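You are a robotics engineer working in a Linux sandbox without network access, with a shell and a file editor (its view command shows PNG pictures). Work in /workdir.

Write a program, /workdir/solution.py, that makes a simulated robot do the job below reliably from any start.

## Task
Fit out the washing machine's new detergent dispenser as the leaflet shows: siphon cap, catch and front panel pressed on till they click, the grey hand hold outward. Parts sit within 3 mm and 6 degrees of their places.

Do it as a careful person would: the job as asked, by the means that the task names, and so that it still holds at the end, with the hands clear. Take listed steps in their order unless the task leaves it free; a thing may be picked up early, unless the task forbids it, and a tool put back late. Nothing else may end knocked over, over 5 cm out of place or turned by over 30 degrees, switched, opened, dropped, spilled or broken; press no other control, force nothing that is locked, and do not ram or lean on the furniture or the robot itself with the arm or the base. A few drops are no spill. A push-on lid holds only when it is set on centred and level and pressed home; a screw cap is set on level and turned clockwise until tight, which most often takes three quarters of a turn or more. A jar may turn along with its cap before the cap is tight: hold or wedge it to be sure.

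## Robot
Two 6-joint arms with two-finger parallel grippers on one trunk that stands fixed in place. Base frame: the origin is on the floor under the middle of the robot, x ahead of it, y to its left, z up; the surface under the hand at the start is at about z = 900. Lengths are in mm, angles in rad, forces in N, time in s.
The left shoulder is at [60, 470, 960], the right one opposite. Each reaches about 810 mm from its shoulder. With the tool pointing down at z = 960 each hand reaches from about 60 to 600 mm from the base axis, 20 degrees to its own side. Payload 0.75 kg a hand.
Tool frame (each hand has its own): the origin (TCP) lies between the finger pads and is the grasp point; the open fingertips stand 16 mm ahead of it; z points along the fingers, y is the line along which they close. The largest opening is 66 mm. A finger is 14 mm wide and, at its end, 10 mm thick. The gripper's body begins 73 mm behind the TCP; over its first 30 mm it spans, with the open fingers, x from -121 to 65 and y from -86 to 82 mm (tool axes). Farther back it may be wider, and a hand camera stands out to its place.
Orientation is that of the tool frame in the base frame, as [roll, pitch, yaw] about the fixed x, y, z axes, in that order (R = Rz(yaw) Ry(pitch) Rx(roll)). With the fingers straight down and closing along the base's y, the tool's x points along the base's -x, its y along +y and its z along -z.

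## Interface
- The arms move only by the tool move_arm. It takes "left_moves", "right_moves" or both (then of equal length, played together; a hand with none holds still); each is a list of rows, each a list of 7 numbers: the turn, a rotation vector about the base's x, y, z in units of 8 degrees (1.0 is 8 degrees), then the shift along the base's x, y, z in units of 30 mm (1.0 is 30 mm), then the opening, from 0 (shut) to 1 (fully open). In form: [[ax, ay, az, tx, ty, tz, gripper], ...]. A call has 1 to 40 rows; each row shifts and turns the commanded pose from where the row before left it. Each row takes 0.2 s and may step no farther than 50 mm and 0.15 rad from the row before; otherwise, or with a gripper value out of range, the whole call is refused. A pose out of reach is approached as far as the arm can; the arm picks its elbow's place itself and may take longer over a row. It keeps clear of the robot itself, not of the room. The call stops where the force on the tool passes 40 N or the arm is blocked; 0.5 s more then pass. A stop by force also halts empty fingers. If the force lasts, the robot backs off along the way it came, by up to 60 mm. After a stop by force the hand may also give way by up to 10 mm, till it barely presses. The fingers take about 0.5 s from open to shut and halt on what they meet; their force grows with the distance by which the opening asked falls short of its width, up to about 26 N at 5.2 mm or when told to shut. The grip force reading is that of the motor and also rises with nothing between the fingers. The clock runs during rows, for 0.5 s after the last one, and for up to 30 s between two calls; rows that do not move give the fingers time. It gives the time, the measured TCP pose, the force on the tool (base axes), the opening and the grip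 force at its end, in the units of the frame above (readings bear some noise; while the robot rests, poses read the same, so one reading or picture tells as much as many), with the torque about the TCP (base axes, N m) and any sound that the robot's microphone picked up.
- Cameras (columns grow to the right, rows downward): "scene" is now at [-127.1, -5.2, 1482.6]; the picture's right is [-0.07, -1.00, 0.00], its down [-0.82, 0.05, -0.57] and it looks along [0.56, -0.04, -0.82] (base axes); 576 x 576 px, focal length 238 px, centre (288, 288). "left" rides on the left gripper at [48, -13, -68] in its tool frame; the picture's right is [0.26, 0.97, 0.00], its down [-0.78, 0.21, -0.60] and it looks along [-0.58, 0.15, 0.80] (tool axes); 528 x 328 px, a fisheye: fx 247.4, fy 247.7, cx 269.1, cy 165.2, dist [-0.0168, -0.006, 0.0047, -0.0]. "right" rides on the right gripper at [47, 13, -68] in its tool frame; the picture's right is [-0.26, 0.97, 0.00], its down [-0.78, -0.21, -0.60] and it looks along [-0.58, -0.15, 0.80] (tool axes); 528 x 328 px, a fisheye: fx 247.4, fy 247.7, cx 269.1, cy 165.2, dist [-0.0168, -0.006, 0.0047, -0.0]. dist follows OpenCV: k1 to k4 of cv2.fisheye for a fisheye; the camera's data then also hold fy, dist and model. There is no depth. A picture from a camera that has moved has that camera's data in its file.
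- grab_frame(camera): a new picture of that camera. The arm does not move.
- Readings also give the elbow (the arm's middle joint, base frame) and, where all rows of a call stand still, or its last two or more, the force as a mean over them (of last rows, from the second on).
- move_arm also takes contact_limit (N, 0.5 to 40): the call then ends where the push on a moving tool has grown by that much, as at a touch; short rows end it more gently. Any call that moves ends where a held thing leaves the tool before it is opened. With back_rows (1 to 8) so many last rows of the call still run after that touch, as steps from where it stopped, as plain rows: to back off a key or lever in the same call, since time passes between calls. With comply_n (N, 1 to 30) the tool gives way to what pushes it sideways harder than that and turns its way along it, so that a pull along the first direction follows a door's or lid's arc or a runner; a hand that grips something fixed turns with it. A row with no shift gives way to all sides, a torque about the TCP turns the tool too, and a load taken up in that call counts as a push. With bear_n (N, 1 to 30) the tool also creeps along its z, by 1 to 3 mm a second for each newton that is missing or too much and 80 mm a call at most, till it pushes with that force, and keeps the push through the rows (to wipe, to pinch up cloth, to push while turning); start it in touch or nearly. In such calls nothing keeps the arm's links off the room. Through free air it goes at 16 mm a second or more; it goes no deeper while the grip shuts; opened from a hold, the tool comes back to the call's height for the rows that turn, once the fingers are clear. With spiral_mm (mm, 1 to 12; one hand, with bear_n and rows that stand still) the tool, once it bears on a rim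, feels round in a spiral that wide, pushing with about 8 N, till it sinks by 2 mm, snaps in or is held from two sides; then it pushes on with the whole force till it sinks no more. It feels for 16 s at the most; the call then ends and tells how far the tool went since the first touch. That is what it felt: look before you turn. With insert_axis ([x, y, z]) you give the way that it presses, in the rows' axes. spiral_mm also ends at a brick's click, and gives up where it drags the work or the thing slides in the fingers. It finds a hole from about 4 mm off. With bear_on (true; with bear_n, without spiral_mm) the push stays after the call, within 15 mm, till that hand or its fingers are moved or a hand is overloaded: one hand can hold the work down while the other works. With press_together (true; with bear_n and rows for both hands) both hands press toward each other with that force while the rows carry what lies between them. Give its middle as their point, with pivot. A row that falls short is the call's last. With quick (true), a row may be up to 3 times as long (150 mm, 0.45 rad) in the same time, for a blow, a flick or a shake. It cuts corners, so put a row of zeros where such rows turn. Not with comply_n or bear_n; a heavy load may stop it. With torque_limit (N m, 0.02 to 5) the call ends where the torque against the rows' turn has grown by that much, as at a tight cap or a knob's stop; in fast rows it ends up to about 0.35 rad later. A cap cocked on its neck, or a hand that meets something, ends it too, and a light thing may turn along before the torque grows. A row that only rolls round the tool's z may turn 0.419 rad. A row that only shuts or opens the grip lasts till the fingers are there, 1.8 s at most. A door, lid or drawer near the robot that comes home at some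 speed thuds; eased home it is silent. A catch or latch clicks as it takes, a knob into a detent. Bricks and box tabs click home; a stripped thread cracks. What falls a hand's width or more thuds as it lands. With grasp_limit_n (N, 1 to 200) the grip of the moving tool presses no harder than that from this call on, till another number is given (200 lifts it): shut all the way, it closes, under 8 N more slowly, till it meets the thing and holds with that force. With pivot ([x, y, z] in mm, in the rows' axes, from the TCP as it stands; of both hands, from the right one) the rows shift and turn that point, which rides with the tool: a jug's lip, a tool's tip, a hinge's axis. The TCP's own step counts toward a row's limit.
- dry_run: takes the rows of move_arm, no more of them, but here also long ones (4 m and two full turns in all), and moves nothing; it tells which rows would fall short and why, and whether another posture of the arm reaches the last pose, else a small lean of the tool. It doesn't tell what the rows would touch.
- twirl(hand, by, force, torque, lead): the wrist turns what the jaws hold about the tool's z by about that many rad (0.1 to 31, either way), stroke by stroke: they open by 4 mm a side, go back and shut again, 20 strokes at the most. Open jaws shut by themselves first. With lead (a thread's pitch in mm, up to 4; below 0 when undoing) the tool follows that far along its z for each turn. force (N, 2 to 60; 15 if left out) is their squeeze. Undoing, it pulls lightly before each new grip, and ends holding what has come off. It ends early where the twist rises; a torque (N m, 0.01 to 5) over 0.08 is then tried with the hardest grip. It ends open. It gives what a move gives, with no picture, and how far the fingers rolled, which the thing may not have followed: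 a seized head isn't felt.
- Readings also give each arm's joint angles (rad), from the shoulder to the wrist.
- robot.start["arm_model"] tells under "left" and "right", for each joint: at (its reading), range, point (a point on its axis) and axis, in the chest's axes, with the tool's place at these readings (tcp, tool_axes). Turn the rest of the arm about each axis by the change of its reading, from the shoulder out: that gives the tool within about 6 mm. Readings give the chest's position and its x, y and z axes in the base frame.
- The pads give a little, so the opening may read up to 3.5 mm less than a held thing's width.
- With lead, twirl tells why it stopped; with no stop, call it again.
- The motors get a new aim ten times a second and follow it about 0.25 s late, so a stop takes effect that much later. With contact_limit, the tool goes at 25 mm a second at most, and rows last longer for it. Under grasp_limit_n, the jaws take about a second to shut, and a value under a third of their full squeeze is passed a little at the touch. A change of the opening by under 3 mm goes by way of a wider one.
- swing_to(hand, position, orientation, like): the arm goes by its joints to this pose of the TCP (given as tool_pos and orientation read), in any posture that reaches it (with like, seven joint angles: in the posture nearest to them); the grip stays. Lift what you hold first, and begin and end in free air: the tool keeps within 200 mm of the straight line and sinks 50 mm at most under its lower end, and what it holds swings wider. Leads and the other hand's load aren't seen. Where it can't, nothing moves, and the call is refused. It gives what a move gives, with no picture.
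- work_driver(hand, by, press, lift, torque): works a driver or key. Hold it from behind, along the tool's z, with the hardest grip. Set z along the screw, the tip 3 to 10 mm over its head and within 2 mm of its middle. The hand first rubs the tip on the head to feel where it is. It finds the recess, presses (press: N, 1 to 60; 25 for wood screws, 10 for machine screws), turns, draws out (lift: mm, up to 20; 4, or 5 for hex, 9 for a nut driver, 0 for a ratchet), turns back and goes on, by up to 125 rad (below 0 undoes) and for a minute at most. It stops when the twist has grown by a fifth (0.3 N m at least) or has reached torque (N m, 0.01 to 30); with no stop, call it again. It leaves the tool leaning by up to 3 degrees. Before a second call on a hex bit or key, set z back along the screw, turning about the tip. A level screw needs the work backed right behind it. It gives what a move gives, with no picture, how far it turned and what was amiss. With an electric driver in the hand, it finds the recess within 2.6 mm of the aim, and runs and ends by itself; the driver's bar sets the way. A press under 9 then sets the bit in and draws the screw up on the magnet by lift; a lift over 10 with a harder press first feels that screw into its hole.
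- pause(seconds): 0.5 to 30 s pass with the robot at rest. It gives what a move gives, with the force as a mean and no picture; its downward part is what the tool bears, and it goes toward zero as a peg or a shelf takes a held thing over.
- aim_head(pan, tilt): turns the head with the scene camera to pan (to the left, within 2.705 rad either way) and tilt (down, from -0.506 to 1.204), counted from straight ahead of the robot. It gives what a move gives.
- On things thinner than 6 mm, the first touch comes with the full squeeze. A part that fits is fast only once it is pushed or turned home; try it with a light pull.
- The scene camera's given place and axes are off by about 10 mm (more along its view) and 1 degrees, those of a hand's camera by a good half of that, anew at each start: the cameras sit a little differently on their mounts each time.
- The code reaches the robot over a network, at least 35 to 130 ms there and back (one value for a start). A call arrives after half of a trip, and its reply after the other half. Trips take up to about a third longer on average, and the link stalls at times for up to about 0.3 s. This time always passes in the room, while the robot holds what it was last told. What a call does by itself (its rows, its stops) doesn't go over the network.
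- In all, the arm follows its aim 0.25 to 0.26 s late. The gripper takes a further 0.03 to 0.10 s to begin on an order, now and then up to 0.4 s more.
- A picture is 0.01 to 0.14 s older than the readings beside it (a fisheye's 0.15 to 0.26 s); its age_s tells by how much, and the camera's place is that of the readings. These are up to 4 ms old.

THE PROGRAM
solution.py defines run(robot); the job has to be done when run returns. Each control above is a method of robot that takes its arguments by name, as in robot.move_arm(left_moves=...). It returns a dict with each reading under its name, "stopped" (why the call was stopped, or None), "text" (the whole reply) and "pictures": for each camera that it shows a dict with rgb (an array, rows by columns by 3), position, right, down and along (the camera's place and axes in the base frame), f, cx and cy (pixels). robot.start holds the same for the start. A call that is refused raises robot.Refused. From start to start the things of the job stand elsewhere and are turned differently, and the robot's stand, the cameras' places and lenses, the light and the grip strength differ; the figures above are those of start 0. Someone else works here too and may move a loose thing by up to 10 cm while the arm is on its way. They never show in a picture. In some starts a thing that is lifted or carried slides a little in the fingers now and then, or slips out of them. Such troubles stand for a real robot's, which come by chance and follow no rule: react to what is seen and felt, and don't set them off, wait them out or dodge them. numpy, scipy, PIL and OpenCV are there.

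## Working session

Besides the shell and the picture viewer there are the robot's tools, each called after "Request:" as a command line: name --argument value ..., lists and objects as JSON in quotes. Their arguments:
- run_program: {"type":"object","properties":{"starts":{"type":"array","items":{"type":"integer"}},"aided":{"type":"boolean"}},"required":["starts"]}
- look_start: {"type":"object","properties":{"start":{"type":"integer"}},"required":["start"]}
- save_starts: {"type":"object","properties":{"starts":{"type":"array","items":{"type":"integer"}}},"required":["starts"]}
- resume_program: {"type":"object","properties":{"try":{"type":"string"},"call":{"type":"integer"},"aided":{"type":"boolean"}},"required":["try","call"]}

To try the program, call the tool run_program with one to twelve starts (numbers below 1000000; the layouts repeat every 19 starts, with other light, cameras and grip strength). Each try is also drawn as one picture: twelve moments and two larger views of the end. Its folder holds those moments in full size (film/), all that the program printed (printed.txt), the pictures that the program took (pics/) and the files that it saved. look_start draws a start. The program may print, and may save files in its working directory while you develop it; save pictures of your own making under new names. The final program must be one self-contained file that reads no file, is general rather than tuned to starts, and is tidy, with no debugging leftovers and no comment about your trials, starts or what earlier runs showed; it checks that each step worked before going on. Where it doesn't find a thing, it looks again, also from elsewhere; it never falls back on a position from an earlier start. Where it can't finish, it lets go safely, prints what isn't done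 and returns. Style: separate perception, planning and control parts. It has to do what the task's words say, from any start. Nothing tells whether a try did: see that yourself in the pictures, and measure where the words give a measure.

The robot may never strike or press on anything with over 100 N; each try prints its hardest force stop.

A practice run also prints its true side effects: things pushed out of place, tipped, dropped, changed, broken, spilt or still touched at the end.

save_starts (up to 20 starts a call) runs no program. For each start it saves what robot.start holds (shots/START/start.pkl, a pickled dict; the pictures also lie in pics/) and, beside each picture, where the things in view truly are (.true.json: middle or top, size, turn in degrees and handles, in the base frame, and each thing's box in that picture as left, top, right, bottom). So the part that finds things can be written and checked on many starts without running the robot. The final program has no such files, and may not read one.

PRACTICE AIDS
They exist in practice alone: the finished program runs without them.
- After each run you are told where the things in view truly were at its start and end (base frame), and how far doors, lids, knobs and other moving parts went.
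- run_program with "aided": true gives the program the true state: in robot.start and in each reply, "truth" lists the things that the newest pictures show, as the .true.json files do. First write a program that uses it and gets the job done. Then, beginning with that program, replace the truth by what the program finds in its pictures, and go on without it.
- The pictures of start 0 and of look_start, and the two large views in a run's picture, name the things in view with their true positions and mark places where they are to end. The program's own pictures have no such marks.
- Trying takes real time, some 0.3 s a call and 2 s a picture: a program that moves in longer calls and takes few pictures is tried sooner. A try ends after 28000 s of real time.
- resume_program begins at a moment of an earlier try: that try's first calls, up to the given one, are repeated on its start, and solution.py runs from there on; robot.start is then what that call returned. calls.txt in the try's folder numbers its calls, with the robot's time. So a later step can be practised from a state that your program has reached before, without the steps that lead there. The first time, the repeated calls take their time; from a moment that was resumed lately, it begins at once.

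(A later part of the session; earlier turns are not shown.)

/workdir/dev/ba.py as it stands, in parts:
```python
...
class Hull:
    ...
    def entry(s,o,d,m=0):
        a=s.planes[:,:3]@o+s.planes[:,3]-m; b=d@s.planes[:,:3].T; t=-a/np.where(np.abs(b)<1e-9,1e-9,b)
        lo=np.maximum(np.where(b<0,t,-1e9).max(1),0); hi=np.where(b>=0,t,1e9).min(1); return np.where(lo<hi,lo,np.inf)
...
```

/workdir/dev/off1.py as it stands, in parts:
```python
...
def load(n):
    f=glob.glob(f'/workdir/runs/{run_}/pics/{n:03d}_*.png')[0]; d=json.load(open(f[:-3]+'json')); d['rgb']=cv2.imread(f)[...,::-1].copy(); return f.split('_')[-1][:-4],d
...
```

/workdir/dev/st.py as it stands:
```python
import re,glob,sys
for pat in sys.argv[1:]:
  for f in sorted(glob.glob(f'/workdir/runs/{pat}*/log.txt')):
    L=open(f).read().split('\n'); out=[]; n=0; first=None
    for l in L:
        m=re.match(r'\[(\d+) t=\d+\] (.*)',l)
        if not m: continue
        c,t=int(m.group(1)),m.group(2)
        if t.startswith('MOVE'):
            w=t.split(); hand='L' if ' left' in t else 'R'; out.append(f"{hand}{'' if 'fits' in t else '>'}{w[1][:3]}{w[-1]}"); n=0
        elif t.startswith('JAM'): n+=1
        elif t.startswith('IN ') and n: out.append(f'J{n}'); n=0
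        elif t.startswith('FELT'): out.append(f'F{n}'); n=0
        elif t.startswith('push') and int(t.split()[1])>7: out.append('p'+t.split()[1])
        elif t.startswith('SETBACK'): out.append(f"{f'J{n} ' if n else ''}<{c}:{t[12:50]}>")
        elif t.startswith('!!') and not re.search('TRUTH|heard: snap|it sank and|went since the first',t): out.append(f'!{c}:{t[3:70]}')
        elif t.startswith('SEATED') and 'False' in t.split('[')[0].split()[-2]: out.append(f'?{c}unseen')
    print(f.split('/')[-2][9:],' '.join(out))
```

View /workdir/view/p.png

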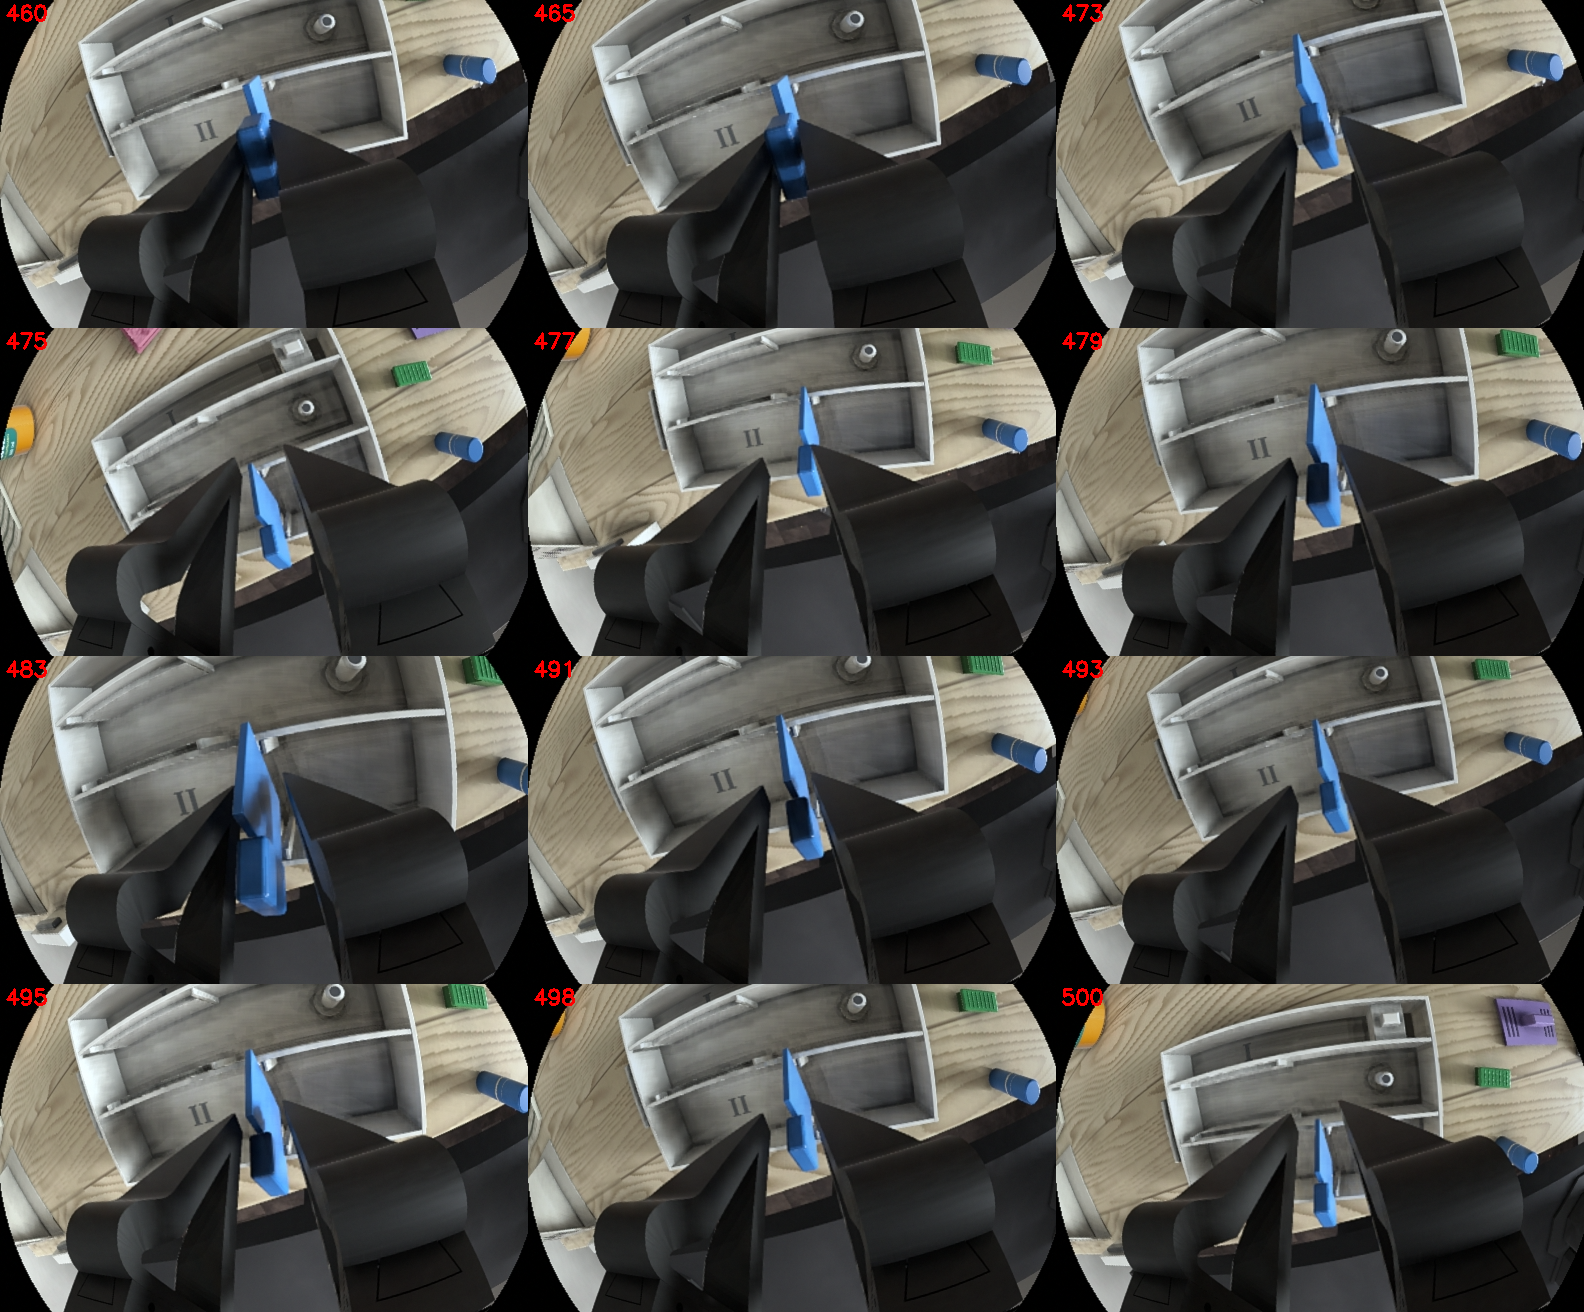

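Request:
run_program --starts '[79]' --aided true

```text
start 79: the program ran to its end; ended at 296 s after 230 calls; force stops 0; side effects: dd flap is still touched; picture: runs/039_start79/film.png
truly, at the start (base frame, mm): white detergent dispenser middle [461.0, 250.0, 925.0], turned -100.0 degrees; blue liquid flap middle [399.0, -390.0, 936.0], turned -118.0 degrees; purple softener cover middle [422.0, -278.0, 914.0], turned 83.0 degrees; blue siphon cap middle [325.0, -92.0, 926.0], turned -84.0 degrees; green release catch middle [380.0, -202.0, 911.0], turned -105.0 degrees; dispenser front panel middle [407.0, 0.0, 934.0], turned -116.0 degrees; floor spray bottle head middle [639.0, 217.0, 1036.0], turned -78.0 degrees; flap stand middle [398.0, -390.0, 911.0], turned -118.0 degrees; oven mode dial middle [249.0, -310.0, 798.0], turned to 0.0 degrees (shut 0.0, open 270.0); floor spray bottle trigger middle [632.0, 247.0, 1114.0], turned to -0.0 degrees (shut 0.0, open 20.0); floor spray bottle middle [640.0, 210.0, 1003.0], turned -78.0 degrees; top drawer middle [506.0, 85.0, 772.0], slid to 0.0 (shut 0.0, open 475.0)
truly, at the end (base frame, mm): white detergent dispenser middle [388.0, -29.0, 925.0], turned -104.0 degrees; blue liquid flap middle [344.0, -52.0, 978.0], turned -104.0 degrees; purple softener cover middle [422.0, -278.0, 914.0], turned 83.0 degrees; blue siphon cap middle [312.0, -213.0, 926.0], turned -76.0 degrees; green release catch middle [380.0, -202.0, 911.0], turned -105.0 degrees; dispenser front panel middle [316.0, 270.0, 934.0], turned -180.0 degrees; top drawer middle [506.0, 85.0, 772.0], slid to 0.0 (shut 0.0, open 475.0); leaflet middle [422.0, 612.0, 1033.0], turned -92.0 degrees; oven mode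 dial middle [249.0, -310.0, 798.0], turned to 0.0 degrees (shut 0.0, open 270.0); flap stand middle [398.0, -391.0, 911.0], turned -118.0 degrees; microfibre cloth middle [700.0, -80.0, 906.0]; floor spray bottle middle [640.0, 210.0, 1003.0], turned -78.0 degrees; sponge middle [630.0, -320.0, 916.0]; floor spray bottle head middle [639.0, 217.0, 1036.0], turned -78.0 degrees; second drawer middle [506.0, 85.0, 630.0], slid to 0.0 (shut 0.0, open 475.0); floor spray bottle trigger middle [632.0, 247.0, 1114.0], turned to -0.0 degrees (shut 0.0, open 20.0)
truly, parts that move: oven mode dial turns from 0 (shut) to 270 (open) degrees: 0 at the start, 0 to 0 on the way, 0 at the end; floor spray bottle trigger turns from 0 (shut) to 20 (open) degrees: -0 at the start, -0 to -0 on the way, -0 at the end; top drawer slides from 0 (shut) to 475 (open) mm: 0 at the start, 0 to 0 on the way, 0 at the end; oven temperature dial turns from 0 (shut) to 260 (open) degrees: 0 at the start, 0 to 0 on the way, 0 at the end; second drawer slides from 0 (shut) to 475 (open) mm: 0 at the start, 0 to 0 on the way, 0 at the end
The right hand moves the siphon cap.
The left hand moves the front panel.
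The left hand moves the dispenser.
The right hand fits the flap.
cpu 49
```

```bash
cd /workdir && grep -n "MOVE flap" runs/039_start79/log.txt; awk '/MOVE flap/{f=1} f' runs/039_start79/log.txt | grep -v "slid?" | cut -c1-150 | head -90
```

```text
45:[70 t=130] MOVE flap right fits [33. -40.3] -180 lean 12
[70 t=130] MOVE flap right fits [33. -40.3] -180 lean 12
[74 t=146] see r flap ok q=0.84 s=1 n=91 d=206 err [2.7 1.4 -0.1 0.5]
[76 t=147] see r flap ok q=0.77 s=1 n=105 d=175 err [2.9 1.2 -0.1 0.6]
[84 t=154] see r flap ok q=0.70 s=4 n=103 d=140 err [3. 1.4 -0. 0.6]
[85 t=156] closed 8.8 32.4
[87 t=158] see r flap ok q=0.74 s=11 n=84 d=139 err [3.3 0.1 0.4 1.6] step [1. 1.8 0.8 -0.4 -0.1 -1.1]
[89 t=162] see r flap ok q=0.72 s=8 n=84 d=139 err [1.3 -0.4 5. 1.7] rel [1.2 -0.1 5. 1.4] step [1.2 1.9 0.8 -0.8 0.1 -0.5]
[89 t=162] see r dispe ok q=0.90 s=2 n=431 d=216 err [1.7 0.6 0.1 0.6]
[92 t=165] see r flap ok q=0.77 s=1 n=83 d=142 err [1.8 1.2 -0.3 0.7] rel [0.1 0.6 -0.4 0.1] step [1. 0.3 3.7 0.4 0.2 -0.4]
[92 t=165] see r dispe ok q=0.85 s=1 n=440 d=200 err [1.8 1. 0.1 0.6]
[97 t=169] see r flap ok q=0.77 s=0 n=83 d=143 err [1.6 0.9 0.1 0.7] rel [-0.2 -0.1 -0.1 0.1]
[97 t=169] see r dispe ok q=0.91 s=0 n=403 d=196 err [1.7 1.1 0.1 0.6]
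[105 t=177] see r flap ok q=0.74 s=0 n=83 d=142 err [1.3 0.9 0.4 0.6] rel [-0.4 -0.2 0.2 0. ]
[105 t=177] see r dispe ok q=0.90 s=0 n=401 d=195 err [1.7 1.1 0.1 0.6]
[110 t=181] see r flap ok q=0.74 s=0 n=83 d=143 err [2.2 1.1 -0.6 0.6] rel [0.5 0. -0.7 0. ]
[110 t=181] see r dispe ok q=0.90 s=0 n=402 d=196 err [1.7 1.1 0.1 0.6]
[113 t=184] see r flap ok q=0.75 s=0 n=83 d=142 err [1.6 1.4 -0.4 0.6] rel [-0.1 0.3 -0.6 0.1]
[113 t=184] see r dispe ok q=0.90 s=0 n=405 d=197 err [1.7 1.1 0.1 0.6]
[115 t=186] aligned [0.1 -0.5 48.2 0.2 0.8 0.2] F [1.8 0.7 -4.8] 8.8
[116 t=188] JAM flap [0.3 -0.9 40.5 0.2 -0. 0.2] F [-7.5 -14. 2. ] 8.8
[118 t=190] see r flap ok q=0.76 s=0 n=83 d=143 err [1.7 1.2 -0.4 0.8] rel [-0.1 0.1 -0.6 0.2]
[118 t=190] see r dispe ok q=0.85 s=0 n=437 d=194 err [1.8 1.2 0.1 0.6]
[123 t=194] see r flap ok q=0.75 s=0 n=83 d=143 err [1.3 0.7 -0.1 0.5] rel [-0.5 -0.5 -0.2 -0. ]
[123 t=194] see r dispe ok q=0.91 s=0 n=400 d=194 err [1.7 1.2 0.1 0.6]
[126 t=197] see r flap ok q=0.77 s=0 n=83 d=143 err [1.8 1.6 -0.5 1.4] rel [0.1 0.4 -0.7 0.8]
[126 t=197] see r dispe ok q=0.91 s=0 n=409 d=197 err [1.7 1.2 0.1 0.6]
[128 t=198] see r flap ok q=0.74 s=0 n=83 d=143 err [1.8 1.5 -0.6 1.3] rel [0.1 0.2 -0.8 0.7]
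[128 t=198] see r dispe ok q=0.91 s=0 n=407 d=197 err [1.8 1.2 0.1 0.6]
[130 t=200] see r flap ok q=0.74 s=0 n=83 d=143 err [2.4 1.4 -0.5 1.3] rel [0.7 0.1 -0.7 0.8]
[130 t=200] see r dispe ok q=0.90 s=0 n=411 d=198 err [1.8 1.3 0.1 0.6]
[136 t=206] aligned [0.4 -0.6 44.8 0.3 0.4 -0. ] F [-5.7 -12.9 -6.4] 8.8
[137 t=208] JAM flap [0.6 -0.6 40.9 0.2 -0.2 0. ] F [-10.2 -16.9 -1.2] 8.8
[139 t=210] see r flap ok q=0.77 s=0 n=83 d=142 err [2.4 0.7 -0.1 0.6] rel [0.7 -0.6 -0.2 0. ]
[139 t=210] see r dispe ok q=0.91 s=0 n=399 d=194 err [1.9 1.3 0.1 0.6]
[143 t=213] see r flap ok q=0.79 s=0 n=83 d=143 err [2.2 1.4 -0.1 0.5] rel [0.3 0.1 -0.2 -0.1]
[143 t=213] see r dispe ok q=0.91 s=0 n=398 d=196 err [1.9 1.3 0.1 0.6]
[150 t=220] see r flap ok q=0.78 s=0 n=83 d=142 err [2.2 1.4 -0.2 1.5] rel [0.3 0.2 -0.4 0.9]
[150 t=220] see r dispe ok q=0.91 s=0 n=402 d=197 err [1.8 1.2 0.1 0.6]
[155 t=224] see r flap ok q=0.79 s=0 n=83 d=142 err [2.4 1.8 0.1 0.6] rel [0.6 0.5 -0.1 -0. ]
[155 t=224] see r dispe ok q=0.91 s=0 n=400 d=196 err [1.9 1.3 0.1 0.6]
[160 t=229] see r flap ok q=0.78 s=0 n=83 d=142 err [2.1 0.9 -0.4 0.8] rel [0.2 -0.4 -0.6 0.2]
[160 t=229] see r dispe ok q=0.91 s=0 n=403 d=197 err [1.9 1.3 0.2 0.6]
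[161 t=230] aligned [0.4 0. 48.2 0.2 0.8 0.2] F [-5.8 -9.9 -2.3] 8.8
[162 t=231] JAM flap [0.5 0. 40.8 0.2 0.1 0.3] F [3.7 7.4 14.5] 8.8
[164 t=233] see r flap ok q=0.77 s=0 n=83 d=143 err [2.5 1.2 -0.2 1. ] rel [0.6 -0.1 -0.3 0.4]
[164 t=233] see r dispe ok q=0.90 s=3 n=397 d=192 err [1.7 1.1 0.2 0.6]
[168 t=237] see r flap ok q=0.74 s=0 n=83 d=143 err [1.5 0.9 -1.3 1.5] rel [-0.2 -0.1 -1.5 0.9]
[168 t=237] see r dispe ok q=0.90 s=2 n=405 d=197 err [1.8 1.2 0.2 0.6]
[173 t=241] see r flap ok q=0.74 s=0 n=83 d=143 err [1.6 0.8 -0.5 0.6] rel [-0.1 -0.3 -0.6 0. ]
[173 t=241] see r dispe ok q=0.90 s=0 n=402 d=194 err [1.8 1.2 0.2 0.6]
[179 t=246] see r flap ok q=0.74 s=1 n=83 d=143 err [1.2 1.2 -0.1 1.5] rel [-0.6 0.1 -0.2 0.9]
[179 t=246] see r dispe ok q=0.90 s=0 n=408 d=196 err [1.7 1.2 0.2 0.6]
[181 t=248] see r flap ok q=0.74 s=0 n=83 d=143 err [2.5 0.8 -0.1 1.4] rel [0.7 -0.4 -0.3 0.8]
[181 t=248] see r dispe ok q=0.84 s=0 n=443 d=196 err [1.8 1.2 0.2 0.6]
[185 t=252] aligned [-1.1 0.8 47.6 0.3 0.9 -0.3] F [1.9 1.4 3.1] 8.8
[186 t=253] JAM flap [-1.4 1.3 40.5 0.3 0.3 -0.2] F [1.5 3.6 11.6] 8.8
[188 t=255] see r flap ok q=0.77 s=1 n=79 d=143 err [0.9 1.5 -0.1 1.6] rel [-0.9 0.3 -0.3 1. ]
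[188 t=255] see r dispe ok q=0.89 s=0 n=403 d=191 err [1.7 1.3 0.2 0.6]
[191 t=258] see r flap ok q=0.77 s=0 n=83 d=143 err [2.4 1.2 -0.2 1.1] rel [0.7 -0.1 -0.3 0.5]
[191 t=258] see r dispe ok q=0.86 s=1 n=431 d=195 err [1.8 1.2 0.2 0.6]
[195 t=261] see r flap ok q=0.76 s=1 n=83 d=143 err [1.5 1.4 -0.8 1.1] rel [-0.3 0.2 -0.9 0.5]
[195 t=261] see r dispe ok q=0.91 s=0 n=408 d=196 err [1.8 1.3 0.2 0.6]
[198 t=264] see r flap ok q=0.74 s=0 n=83 d=143 err [1.9 0.6 -0.1 1.6] rel [0. -0.7 -0.2 1. ]
[198 t=264] see r dispe ok q=0.85 s=0 n=438 d=197 err [1.8 1.3 0.2 0.6]
[201 t=266] see r flap ok q=0.77 s=0 n=83 d=142 err [2.4 1.4 -0.1 1.3] rel [0.6 0.1 -0.3 0.7]
[201 t=266] see r dispe ok q=0.86 s=0 n=438 d=197 err [1.8 1.4 0.2 0.6]
[204 t=270] aligned [0.2 -0.9 46.9 0.3 0.7 0.2] F [-5.5 -12.1 -5.2] 8.8
[205 t=271] JAM flap [-0. -1.1 41. 0.1 0.2 0.3] F [0.1 1. 12.1] 8.8
[207 t=273] see r flap ok q=0.75 s=1 n=83 d=143 err [1.4 1.5 0. 1.1] rel [-0.4 0.1 -0.2 0.4]
[207 t=273] see r dispe ok q=0.90 s=0 n=405 d=193 err [1.8 1.4 0.2 0.6]
[211 t=277] see r flap ok q=0.76 s=1 n=83 d=143 err [2.1 1.9 -0.5 1.6] rel [0.3 0.5 -0.6 0.9]
[211 t=277] see r dispe ok q=0.90 s=2 n=401 d=194 err [2. 1.2 0.2 0.6]
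[214 t=280] see r flap ok q=0.74 s=1 n=83 d=143 err [0.9 1.1 -0.4 1.4] rel [-1.1 -0.1 -0.5 0.8]
[214 t=280] see r dispe ok q=0.90 s=1 n=403 d=197 err [1.9 1.3 0.2 0.6]
[216 t=281] see r flap ok q=0.74 s=0 n=83 d=143 err [2. 1.1 -0.3 1.3] rel [0.1 -0.2 -0.5 0.7]
[216 t=281] see r dispe ok q=0.91 s=0 n=403 d=197 err [1.9 1.3 0.2 0.6]
[225 t=290] see r flap ok q=0.76 s=1 n=83 d=143 err [1.3 1.4 -0.8 1.3] rel [-0.5 0.1 -0.9 0.7]
[225 t=290] see r dispe ok q=0.91 s=0 n=401 d=197 err [1.8 1.3 0.2 0.6]
[227 t=292] aligned [0.8 1.1 47.1 0.3 0.8 -0.2] F [7.2 10.5 2. ] 8.8
[228 t=294] JAM flap [-0.1 1.4 40.3 0.4 0. -0.1] F [-3.4 -5.9 5.4] 8.8
[230 t=296] see r flap ok q=0.74 s=0 n=83 d=143 err [1.8 1.1 -0.3 0.7] rel [-0. -0.2 -0.5 0.1]
[230 t=296] see r dispe ok q=0.85 s=0 n=433 d=192 err [2.1 1.4 0.2 0.6]
```

```bash
cd /workdir && python3 - <<'EOF'
import pickle,numpy as np
L=pickle.load(open('runs/039_start79/log.pkl','rb'))
for i in (76,84,87,89,92,97,118,139,164,230):
    for t in L[i][2].get('truth',[]):
        if 'liquid flap' in t['name'] or (i==97 and 'white det' in t['name']): print(i,{k:v for k,v in t.items() if k not in('name','box')})
EOF
grep "slid?" runs/039_start79/log.txt | sed -n 3,12p; python3 dev/replay.py 039_start79 -p 84,87,89,92,97,118 -b 170,40,370,230 -s 3.2 > /dev/null 2>&1
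```

```text
76 {'centre': [399.0, -390.0, 936.0], 'size': [10.0, 52.0, 60.0], 'yaw': -118.0, 'tilt': 1, 'foot_top_z': [906.0, 966.0]}
84 {'centre': [399.0, -390.0, 936.0], 'size': [10.0, 52.0, 60.0], 'yaw': -118.0, 'tilt': 1, 'foot_top_z': [906.0, 966.0]}
87 {'centre': [399.0, -390.0, 968.0], 'size': [10.0, 52.0, 60.0], 'yaw': -118.0, 'tilt': 1, 'foot_top_z': [938.0, 998.0]}
89 {'centre': [346.0, -52.0, 1003.0], 'size': [10.0, 52.0, 60.0], 'yaw': -106.0, 'tilt': 0, 'foot_top_z': [973.0, 1033.0]}
92 {'centre': [343.0, -53.0, 986.0], 'size': [10.0, 52.0, 60.0], 'yaw': -104.0, 'tilt': 2, 'foot_top_z': [955.0, 1016.0]}
97 {'centre': [388.0, -29.0, 925.0], 'size': [236.0, 140.0, 51.0], 'yaw': -104.0, 'tilt': 0, 'foot_top_z': [900.0, 951.0]}
97 {'centre': [343.0, -53.0, 981.0], 'size': [10.0, 52.0, 60.0], 'yaw': -104.0, 'tilt': 1, 'foot_top_z': [951.0, 1011.0]}
118 {'centre': [343.0, -52.0, 979.0], 'size': [10.0, 52.0, 60.0], 'yaw': -104.0, 'tilt': 1, 'foot_top_z': [949.0, 1010.0]}
139 {'centre': [342.0, -53.0, 980.0], 'size': [10.0, 52.0, 60.0], 'yaw': -104.0, 'tilt': 0, 'foot_top_z': [950.0, 1010.0]}
164 {'centre': [342.0, -54.0, 979.0], 'size': [10.0, 52.0, 60.0], 'yaw': -104.0, 'tilt': 1, 'foot_top_z': [949.0, 1009.0]}
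230 {'centre': [344.0, -52.0, 978.0], 'size': [10.0, 52.0, 60.0], 'yaw': -104.0, 'tilt': 2, 'foot_top_z': [947.0, 1008.0]}
[89 t=162] slid? flap 0.71 0.74 3.2
[92 t=165] slid? flap 0.71 0.77 3.4
[97 t=169] slid? flap 0.77 0.76 0.1
[105 t=177] slid? flap 0.74 0.74 0.0
[110 t=181] slid? flap 0.74 0.75 0.1
[113 t=184] slid? flap 0.75 0.74 0.0
[118 t=190] slid? flap 0.76 0.75 0.2
[123 t=194] slid? flap 0.75 0.72 0.2
[126 t=197] slid? flap 0.77 0.77 0.3
[128 t=198] slid? flap 0.74 0.75 0.8
```

View /workdir/view/a.png

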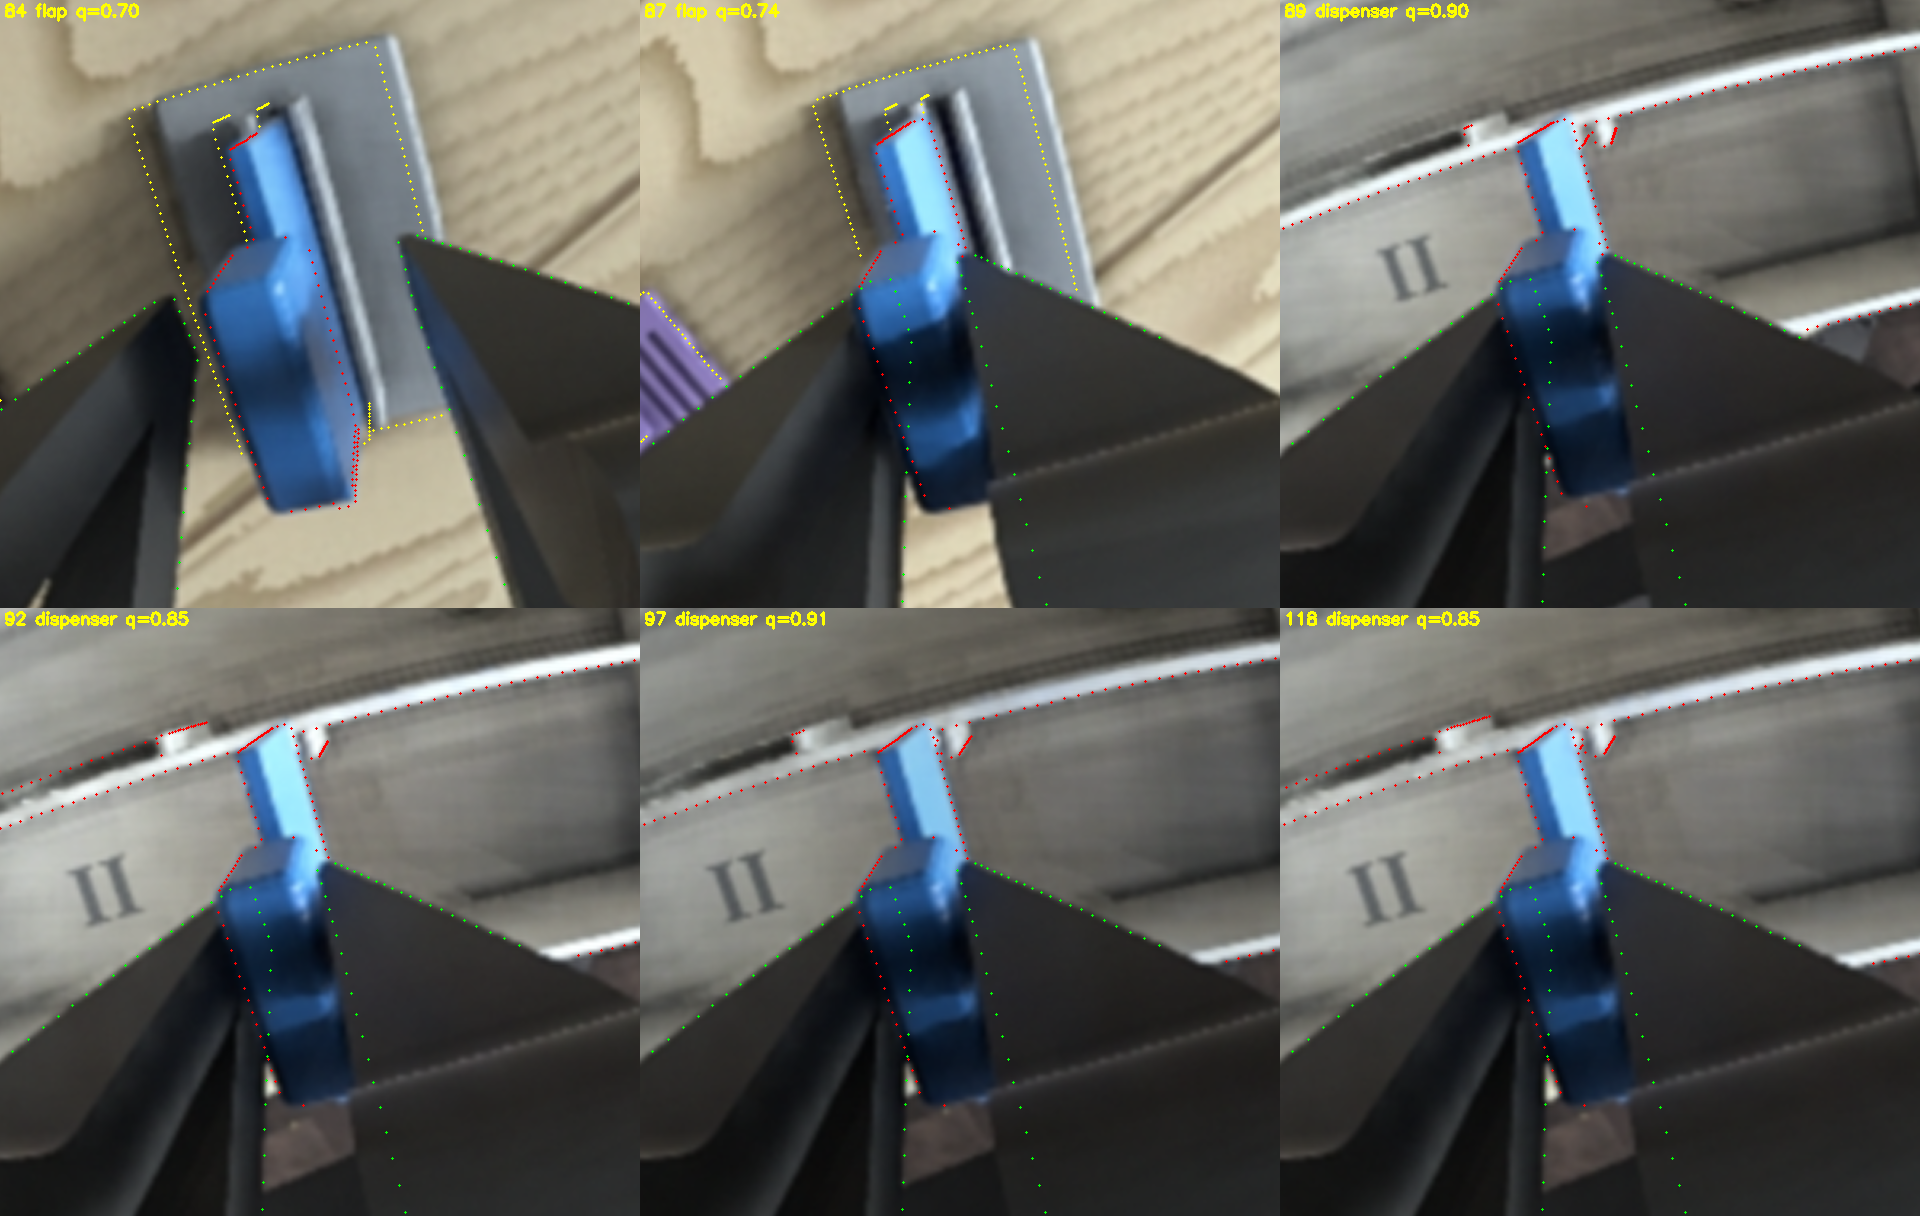

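```bash
cd /workdir && grep -l FELT runs/*/log.txt | tr '\n' ' '; grep -h -B1 "FELT" runs/*/log.txt | cut -c1-210 | head -24; python3 dev/st.py 031 032 035 | cut -c1-220
```

```text
runs/029_start54/log.txt runs/029_start55/log.txt runs/029_start56/log.txt runs/029_start57/log.txt runs/029_start58/log.txt runs/029_start59/log.txt runs/029_start60/log.txt runs/029_start61/log.txt [94 t=214] !! ['the right tool went since the first touch: [-0.4, -0.3, -0.9]']
[94 t=214] FELT flap [-1.4 -2.8 -0.9 -2.4 0.3 -1.2] F [11.4 12. 10.3] 8.8
--
[369 t=569] !! ['the right tool went since the first touch: [0.1, -0.5, -9.0]', 'heard: snap', 'stopped in row 3 (right hand): it sank and bears again, or is held from two sides; the commanded pose is now the m
[369 t=569] FELT catch [-0. -0.7 -1.2 -0.1 0.2 -0. ] F [0.8 3.9 2.6] 16.2
--
[66 t=172] !! ['the right tool went since the first touch: [1.4, -3.1, -0.4]']
[66 t=172] FELT flap [-2.4 -2.7 -1.4 -0.9 0.1 0.5] F [-4.8 -7.7 10. ] 8.9
--
[169 t=295] !! ['the right tool went since the first touch: [-0.2, 0.0, -0.8]', 'heard: snap', 'stopped in row 3 (right hand): it sank and bears again, or is held from two sides; the commanded pose is now the m
[169 t=295] FELT siphon cap [-0.1 0.7 0.2 -0. -0.4 -0.1] F [-2.5 -2. -1.2] 17.9
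--
[226 t=364] !! ['the right tool went since the first touch: [0.2, 0.1, -0.7]', 'heard: snap', 'stopped in row 3 (right hand): it sank and bears again, or is held from two sides; the commanded pose is now the me
[226 t=364] FELT catch [0.2 -0.5 -1.1 -0.5 -0.1 0.3] F [-6.1 -3.7 -2.6] 16.3
--
[264 t=414] !! ['the right tool went since the first touch: [0.5, 0.4, -0.9]', 'heard: snap', 'stopped in row 3 (right hand): it sank and bears again, or is held from two sides; the commanded pose is now the me
[264 t=414] FELT front panel [-0.6 -0.2 -0. -0.1 0.1 -0. ] F [-3.5 -5.5 -4.2] 24.7
--
[112 t=236] !! ['the right tool went since the first touch: [0.2, 0.2, -0.8]', 'heard: snap', 'stopped in row 3 (right hand): it sank and bears again, or is held from two sides; the commanded pose is now the me
[112 t=236] FELT siphon cap [-0.3 0.3 0.6 -0.2 0.1 0.1] F [3.7 4.5 3.4] 17.5
--
[159 t=307] !! ['the right tool went since the first touch: [2.0, -2.3, -0.8]']
[159 t=307] FELT cover [1.8 2.1 -0.6 0.1 0.6 0.3] F [-9.7 -14.6 1.5] 8.8
--
54 R>sip24 R>fro36 R>cat12 L>dis36 Rfla36 Rsip24 J1 Rcov12 Rcat24 J7 p11 Rfro12 p11
55 R>fro12 R>dis36 Rfla12 J7 Rsip12 Rcov0 Rcat12 <198:catch is not where it was> Rcat12 J2 p11 !254:['heard: pop'] Rfro0 p11
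57 R>fro0 R>sip12 R>dis48 <55:dispenser is not where it was> R>dis48 Rfla0 Rsip0 Rcov12 Rcat0 Rfro24 p11
59 R>cov24 R>fro0 L>dis12 Rfla24 Rsip24 Rcov24 Rcat12 J1 Rfro0 !208:['stopped in row 8 (right hand): the held thing left the tool; the  <210:front panel has slipped out> Rfro0 <233:front panel is not where it was> Rfro12
60 R>sip0 L>fro24 L>dis12 Rfla12 J14 Rsip12 J1 Rcov24 J3 Rcat12 J3 Lfro24 J7 p11 !509:['heard: pop'] <522:front panel is not where it was> <533:front panel is not where it was>
62 R>fro48 L>dis24 Rfla48 Rsip48 Rcov24 J1 Rcat36 J24 <508:catch does not go in> Rcat36 J24 <908:catch does not go in> Rcat36 J24 <1289:catch does not go in> Rcat36 J24 <1612:catch does not go in> Rcat36 J24 <1960:catch 
63 R>sip12 R>fro36 L>dis12 Rfla24 J2 Rsip24 J15 Rcov12 Rcat24 J6 p11 Rfro0 p11
64 R>cov12 R>fro0 L>dis24 Rfla24 J2 Rsip12 J2 Rcov12 Rcat12 Rfro0 J13 p11 p11
62 R>fro48 L>dis36 Rfla36 J1 Rsip24 p11 R>cat0 R>dis12 Rcov12 Rcat12 p11 Rfro36 p11
63 R>sip12 R>fro36 L>dis12 Rfla24 J4 Rsip24 J7 Rcov12 Rcat24 J1 Rfro0 p11
65 R>sip12 R>cat0 R>sip0 R>cov0 L>fro24 R>fro12 L>dis24 Rfla12 J7 Rsip12 Rcov12 Rcat12 J1 Rfro24 J1
68 R>cov0 L>dis36 Rfla24 J1 Rsip12 Rcov24 J1 Rcat0 J3 R>dis12 Rfro48 <324:front panel is not where it was> Rfro48
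71 R>cov12 L>dis24 Rfla24 J1 Rsip12 Rcov24 J2 Rcat0 J1 Rfro24 J1
```

```bash
cd /workdir && python3 - <<'EOF'
import re,glob,numpy as np
np.set_printoptions(suppress=True,precision=1,linewidth=200)
for f in sorted(glob.glob('runs/0[2-3]*/log.txt')):
    out=[]
    for l in open(f):
        m=re.match(r'\[(\d+) t=\d+\] (JAM|IN) flap \[([^\]]*)\]',l)
        if m:
            v=np.array(m.group(3).split(),float); out.append(f"{'*' if m.group(2)=='IN' else ''}({v[0]:.1f},{v[1]:.1f},{v[2]:.0f})")
    if out: print(f[5:16],' '.join(out[:14]))
EOF
```

```text
020_start44 (1.2,-0.3,40) (2.3,-0.7,37) (-0.5,-0.2,41) (2.0,-0.9,39) (1.5,0.0,39) (1.2,-1.5,40) (3.2,1.0,41) (-1.0,0.1,41) (-0.4,-1.5,41) (0.2,0.9,41) (-1.5,-0.4,41) *(1.8,0.1,34)
020_start45 (-0.4,-0.1,40) (-0.7,-0.8,39) (-1.2,-1.2,39) (0.8,-0.7,41) (0.1,0.6,41) (-1.2,-1.2,39) (1.6,-1.1,41) (-0.3,1.2,41) (1.4,-2.0,40) (0.2,2.1,41) (-1.5,-0.8,39) (0.7,-1.5,41) (-0.6,1.2,40) (0.5,-0.7,40)
020_start46 (2.2,-2.0,36) *(3.0,-3.8,33)
020_start47 *(0.1,1.1,34)
020_start48 (1.0,-0.8,36) *(0.8,0.6,34)
020_start49 (0.2,0.2,39) (0.8,0.5,41) *(0.8,0.4,34)
020_start50 (0.3,-0.2,38) *(-0.9,0.6,34)
020_start51 (-1.5,2.2,37) *(-2.8,3.1,29)
020_start52 *(-0.9,-0.2,35)
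020_start53 (-0.2,0.0,41) (-0.2,-1.2,37) (-0.8,-0.9,40) *(-0.1,-1.8,34)
029_start54 (-0.3,-0.9,39)
029_start55 (0.3,-0.6,38)
029_start56 *(-0.6,0.7,36)
029_start57 *(0.5,-0.1,34)
029_start58 *(-0.2,0.2,32)
029_start59 (-0.1,-0.3,38)
029_start60 (0.6,-0.8,40)
029_start61 *(0.1,-0.1,32)
031_start54 *(-0.2,0.4,36)
031_start55 (-0.1,-0.6,38) (1.6,0.1,40) (-0.8,-0.9,38) (0.9,-1.0,39) (0.0,1.1,41) (-0.6,-1.3,41) (0.9,-0.5,39) *(-0.3,-1.1,33)
031_start57 *(1.4,-0.8,33)
031_start59 *(-0.2,-0.7,36)
031_start60 (-0.3,-0.7,40) (-1.2,0.2,40) (-0.8,0.8,41) (-1.0,0.1,40) (-0.2,-1.8,40) (0.2,1.6,40) (-1.8,0.1,41) (1.3,-0.9,41) (-1.0,1.1,40) (-0.4,-1.5,40) (1.0,0.6,41) (-2.4,-0.1,40) (1.3,-1.2,41) (1.2,1.1,41)
031_start62 *(0.0,0.5,36)
031_start63 (0.3,-1.7,41) (1.8,0.1,40) *(-1.1,0.4,35)
031_start64 (-1.0,-0.3,36) (-0.1,-0.2,39) *(-0.8,-0.1,34)
032_start62 (0.9,0.1,40) *(0.2,0.2,32)
032_start63 (1.6,-0.3,41) (0.8,-0.9,41) (-0.0,-1.1,41) (1.8,-2.5,41) *(-0.9,1.4,33)
035_start65 (-1.1,0.5,40) (-0.3,-0.2,40) (0.2,0.2,40) (-0.7,1.3,40) (0.6,-0.6,40) (1.0,1.4,40) (-0.1,0.4,40) *(1.0,-2.5,30)
035_start68 (1.0,2.1,41) *(-0.5,-0.6,29)
035_start71 (-0.5,-1.2,40) *(0.9,0.4,33)
039_start79 (0.3,-0.9,40) (0.6,-0.6,41) (0.5,0.0,41) (-1.4,1.3,40) (-0.0,-1.1,41) (-0.1,1.4,40)
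```

```bash
cd /workdir && python3 dev/st.py 029 030 | cut -c1-420; grep -h -B3 -A2 "FELT flap" runs/029*/log.txt | grep -v "see r" | cut -c1-250 | head -40; ls old
```

```text
54 R>sip24 R>fro36 L>dis12 Rfla36 F1 Rsip12 <104:siphon cap is not where it was> Rsip12 <129:hand did not get to the siphon cap> Rsip12 <152:hand did not get to the siphon cap> Rsip12 <175:hand did not get to the siphon cap> Rsip12 <198:hand did not get to the siphon cap> Rsip12 <221:hand did not get to the siphon cap> Rsip12 <244:hand did not get to the siphon cap> Rsip12 !263:['stopped in row 4 (right hand): the fo
55 R>fro12 R>dis36 Rfla12 F1 Rsip12 <94:hand did not get to the siphon cap> Rsip12 <117:hand did not get to the siphon cap> Rsip12 <140:hand did not get to the siphon cap> Rsip12 <163:hand did not get to the siphon cap> Rsip12 <186:hand did not get to the siphon cap> Rsip12 <209:hand did not get to the siphon cap> Rsip12 <232:hand did not get to the siphon cap> Rsip12 <255:hand did not get to the siphon cap> Rsip12 <
56 R>fro24 R>sip12 R>cat0 R>fro0 L>dis36 Rfla12 Rsip0 F1 Rcov12 Rcat0 F1 Rfro24 F1
57 R>fro0 !24:['stopped in row 16 (right hand): the held thing left the tool; the <25:front panel has slipped out> L>dis12 Rfla12 <61:dispenser is not where it was> Rfla12 Rsip0 F1 Rcov24 <123:cover is not where it was> Rcov12 F1 Rcat12 F1 R>dis12 Rfro48 F1
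58 R>cov12 R>fro0 L>dis24 Rfla0 Rsip0 Rcov12 Rcat0 Rfro24 F1
59 R>cov24 R>fro0 L>dis12 <60:dispenser is not where it was> R>dis48 Rfla24 F1 <127:hand did not get to the flap> <151:hand did not get to the flap> <175:hand did not get to the flap> Rsip24 <198:hand did not get to the siphon cap> Rsip24 <219:hand did not get to the siphon cap> Rsip24 <240:hand did not get to the siphon cap> Rsip24 <261:hand did not get to the siphon cap> Rsip12 <282:hand did not get to the siphon c
60 R>sip0 L>fro24 L>dis12 Rfla12 F1 p11 ?99unseen <99:flap is not in its seat> Rfla12 <109:flap is not where it was> Lfla48 <140:flap is not where it was> Lfla48 <171:flap is not where it was> Lfla48 <177:flap is not where it was> Lfla48 <206:flap is not where it was> Lfla48 <211:flap is not where it was> Lfla48 <242:flap is not where it was> Lfla48 <248:flap is not where it was> Rfla12 <281:flap is not where it was>
61 R>cov12 R>fro0 R>dis36 Rfla0 Rsip0 Rcov12 Rcat0 F1 Rfro24 F1
[92 t=191] aligned [-0.6 -0.8 44.3 -0.9 0.2 -0.2] F [10.4 11.4 -3.2] 8.8
[93 t=194] JAM flap [-0.3 -0.9 39.4 -0.6 -0. -0.4] F [-3.2 -2.9 4.5] 8.8
[94 t=214] !! ['the right tool went since the first touch: [-0.4, -0.3, -0.9]']
[94 t=214] FELT flap [-1.4 -2.8 -0.9 -2.4 0.3 -1.2] F [11.4 12. 10.3] 8.8
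[95 t=216] down [-3. -6.4 -1.4 -3.5 1.2 -1.5] F [1.6 -1.6 23.1] 8.8
--
[64 t=150] aligned [0.2 0.1 46.9 -0.5 -0.6 -0. ] F [12.3 15.8 3.8] 8.9
[65 t=152] JAM flap [0.3 -0.6 38.5 -0.2 -0.1 -0.1] F [-0.2 -0.4 5.4] 8.9
[66 t=172] !! ['the right tool went since the first touch: [1.4, -3.1, -0.4]']
[66 t=172] FELT flap [-2.4 -2.7 -1.4 -0.9 0.1 0.5] F [-4.8 -7.7 10. ] 8.9
[67 t=174] down [5.4 -9.9 -2.2 -3.2 -2.7 0.4] F [6.4 9.7 36.1] 9.0
[71 t=178] !! TRUTH white detergent dispenser moved [7. 6. 0.] 0 to [369. -118. 925.]
--
[98 t=223] aligned [0.3 -0.3 47.4 -0.7 -0.4 0.4] F [-0.4 -0.4 -8.1] 9.2
[99 t=225] JAM flap [-0.1 -0.3 38.2 -0.1 0.4 0.6] F [2.4 3.6 7.1] 9.2
[100 t=245] !! ['the right tool went since the first touch: [0.4, 0.2, -1.0]']
[100 t=245] FELT flap [0.7 -3. -2.2 -1.6 0.5 1.6] F [5.8 1.7 12.1] 9.2
[101 t=247] down [7.8 -9.2 -4.2 -3.9 -1.2 1.2] F [5.4 7.9 29.6] 9.4
[105 t=252] !! TRUTH white detergent dispenser moved [2. 11. 0.] 2 to [391. -84. 925.]
--
[86 t=186] aligned [1. -0. 45.4 -0.5 0.7 -0.1] F [11.1 21. 4.8] 8.7
[87 t=189] JAM flap [0.6 -0.8 39.9 -0.6 0.3 -0.1] F [-5.2 -7.2 3.9] 8.7
[88 t=198] !! ['the right tool went since the first touch: [-5.6, -2.1, -5.1]', 'stopped in row 3 (right hand): it sank and bears again, or is held from two sides; the commanded pose is now the measured one']
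[88 t=198] FELT flap [3.9 -5.6 34.7 -0.4 -0.1 -0. ] F [2.5 4.3 3.2] 8.7
[89 t=201] down [4.6 -11.1 21.5 0.6 2.3 0.7] F [1.5 11.4 24.5] 8.7
[90 t=202] push 7 [11.3 -12.4 20.5 0.7 2. 0.9] F [9.6 18.2 17.4] 8.7
a_base.py
b_shape.py
dev_020.py
final_033.py
final_036.py
src_020
src_031
src_033
src_036
```

```bash
cd /workdir && cat > dev/entry.py <<'EOF'
import re,glob,pickle,numpy as np,os
from scipy.spatial.transform import Rotation
from scipy.special import ndtr
from scipy.optimize import minimize
np.set_printoptions(suppress=True,precision=2,linewidth=200)
if not os.path.exists('/tmp/entry.pkl'):
    D=[]
    for f in sorted(glob.glob('/workdir/runs/0[2-3]*/log.txt')):
        if '/029' in f or '/030' in f or int(f.split('/')[-2][:3])<20: continue
        try: L=pickle.load(open(f.replace('.txt','.pkl'),'rb'))
        except Exception: continue
        yaw=None; cur=None
        for l in open(f):
            m=re.match(r'\[(\d+) t=\d+\] MOVE (.*?) (left|right) (fits)? ?\[[^\]]*\] (-?\d+) lean (\d+)',l)
            if m:
                hand=m.group(3)
                if m.group(2)=='dispenser': yaw=np.radians(int(m.group(5)))
                cur=dict(run=f.split('/')[-2],kind=m.group(2),lean=int(m.group(6)),tries=[],goal=int(m.group(5)),yaw=yaw); D.append(cur); continue
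            m=re.match(r'\[(\d+) t=\d+\] (JAM|IN) [a-z ]* \[([^\]]*)\]',l)
            if m and yaw is not None:
                v=np.array(m.group(3).split(),float); r=L[int(m.group(1))][2]
                R=Rotation.from_euler('xyz',r[hand+'_orientation']).as_matrix(); y=R[:,1]
                cur['toolyaw']=np.arctan2(y[1],y[0])-yaw; cur['tilt']=np.degrees(np.arcsin(R[2,0]))
                cur['tries'].append((*v,m.group(2)=='IN'))
    pickle.dump([d for d in D if d['tries']],open('/tmp/entry.pkl','wb'))
D=pickle.load(open('/tmp/entry.pkl','rb'))
g=np.linspace(-3.2,3.2,33); GX,GY=np.meshgrid(g,g)
for kind in ('flap','siphon cap','cover','catch','front panel'):
  E=[d for d in D if d['kind']==kind]
  print(kind,len(E),sorted(len(d['tries']) for d in E))
  for frame in ('disp','tool'):
    S=[]
    for d in E:
        T=np.array(d['tries'],float)[:24]; a=d['toolyaw']
        if frame=='tool':
            if kind!='siphon cap': a=np.round(a/(np.pi/2))*np.pi/2
            ey=np.array([np.cos(a),np.sin(a)]); ex=np.array([-ey[1],ey[0]])  # tool x points down-flipped: x = y cross z
            P=np.c_[T[:,:2]@ex,T[:,:2]@ey]
        else: P=T[:,:2]
        S.append((P,T[:,6]>0))
    def nll(p):
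        mx,my=p[:2]; sx,sy,wx,wy,s=np.exp(p[2:]); W=np.exp(-(GX**2+GY**2)/2); W/=W.sum(); bx,by=mx+sx*GX,my+sy*GY; tot=0
        for P,ok in S:
            dx,dy=P[:,0,None,None]-bx,P[:,1,None,None]-by
            h=0.002+0.97*(ndtr((wx-dx)/s)-ndtr((-wx-dx)/s))*(ndtr((wy-dy)/s)-ndtr((-wy-dy)/s))
            tot-=np.log((np.where(ok[:,None,None],h,1-h).prod(0)*W).sum())
        return tot+0.5*((p[2:]-np.log([.7,.7,.8,.8,.4]))**2/.8**2).sum()
    r=minimize(nll,np.r_[0,0,np.log([.7,.7,.8,.8,.4])],method='Powell',options=dict(xtol=.02,ftol=1e-3))
    print('  ',frame,'nll',round(r.fun,1),'mean',r.x[:2],'bias sd',np.exp(r.x[2:4]),'window',np.exp(r.x[4:6]),'noise',np.exp(r.x[6]).round(2))
EOF
python3 dev/entry.py
```

```text
flap 24 [1, 1, 1, 1, 1, 2, 2, 2, 2, 2, 2, 2, 3, 3, 3, 4, 4, 5, 6, 8, 8, 12, 15, 24]
   disp nll 57.9 mean [-0.6  -0.54] bias sd [0.66 2.17] window [3.13 1.11] noise 1.14
   tool nll 51.7 mean [-1.93  1.5 ] bias sd [1.53 0.55] window [1.54 2.69] noise 1.08
siphon cap 22 [1, 1, 1, 1, 1, 1, 1, 1, 1, 1, 1, 1, 2, 2, 2, 3, 5, 6, 7, 8, 13, 16]
   disp nll 39.9 mean [-0.66 -0.06] bias sd [1.31 1.18] window [1.44 1.87] noise 0.28
   tool nll 39.9 mean [0.16 0.7 ] bias sd [1.5  1.01] window [1.88 1.39] noise 0.3
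cover 22 [1, 1, 1, 1, 1, 1, 1, 1, 1, 1, 1, 1, 1, 1, 1, 1, 1, 2, 2, 3, 4, 8]
   disp nll 23.9 mean [ 0.04 -0.08] bias sd [0.54 1.3 ] window [2.56 1.75] noise 0.47
   tool nll 22.7 mean [-1.18 -0.21] bias sd [0.71 1.05] window [2.33 1.7 ] noise 0.51
catch 22 [1, 1, 1, 1, 2, 2, 2, 2, 3, 4, 4, 5, 5, 5, 5, 7, 7, 7, 8, 8, 9, 11]
   disp nll 56.1 mean [-0.16  0.98] bias sd [0.69 0.62] window [1.93 1.09] noise 1.8
   tool nll 50.7 mean [-1.74  0.87] bias sd [0.44 0.55] window [1.06 1.8 ] noise 1.02
front panel 22 [1, 1, 1, 1, 1, 1, 1, 1, 1, 1, 1, 1, 2, 2, 3, 3, 5, 5, 8, 14, 15, 24]
   disp nll 46.7 mean [0.4  0.28] bias sd [0.49 1.67] window [2.24 1.02] noise 0.65
   tool nll 45.0 mean [-0.64 -1.01] bias sd [1.9  1.37] window [1.98 2.22] noise 0.57
```

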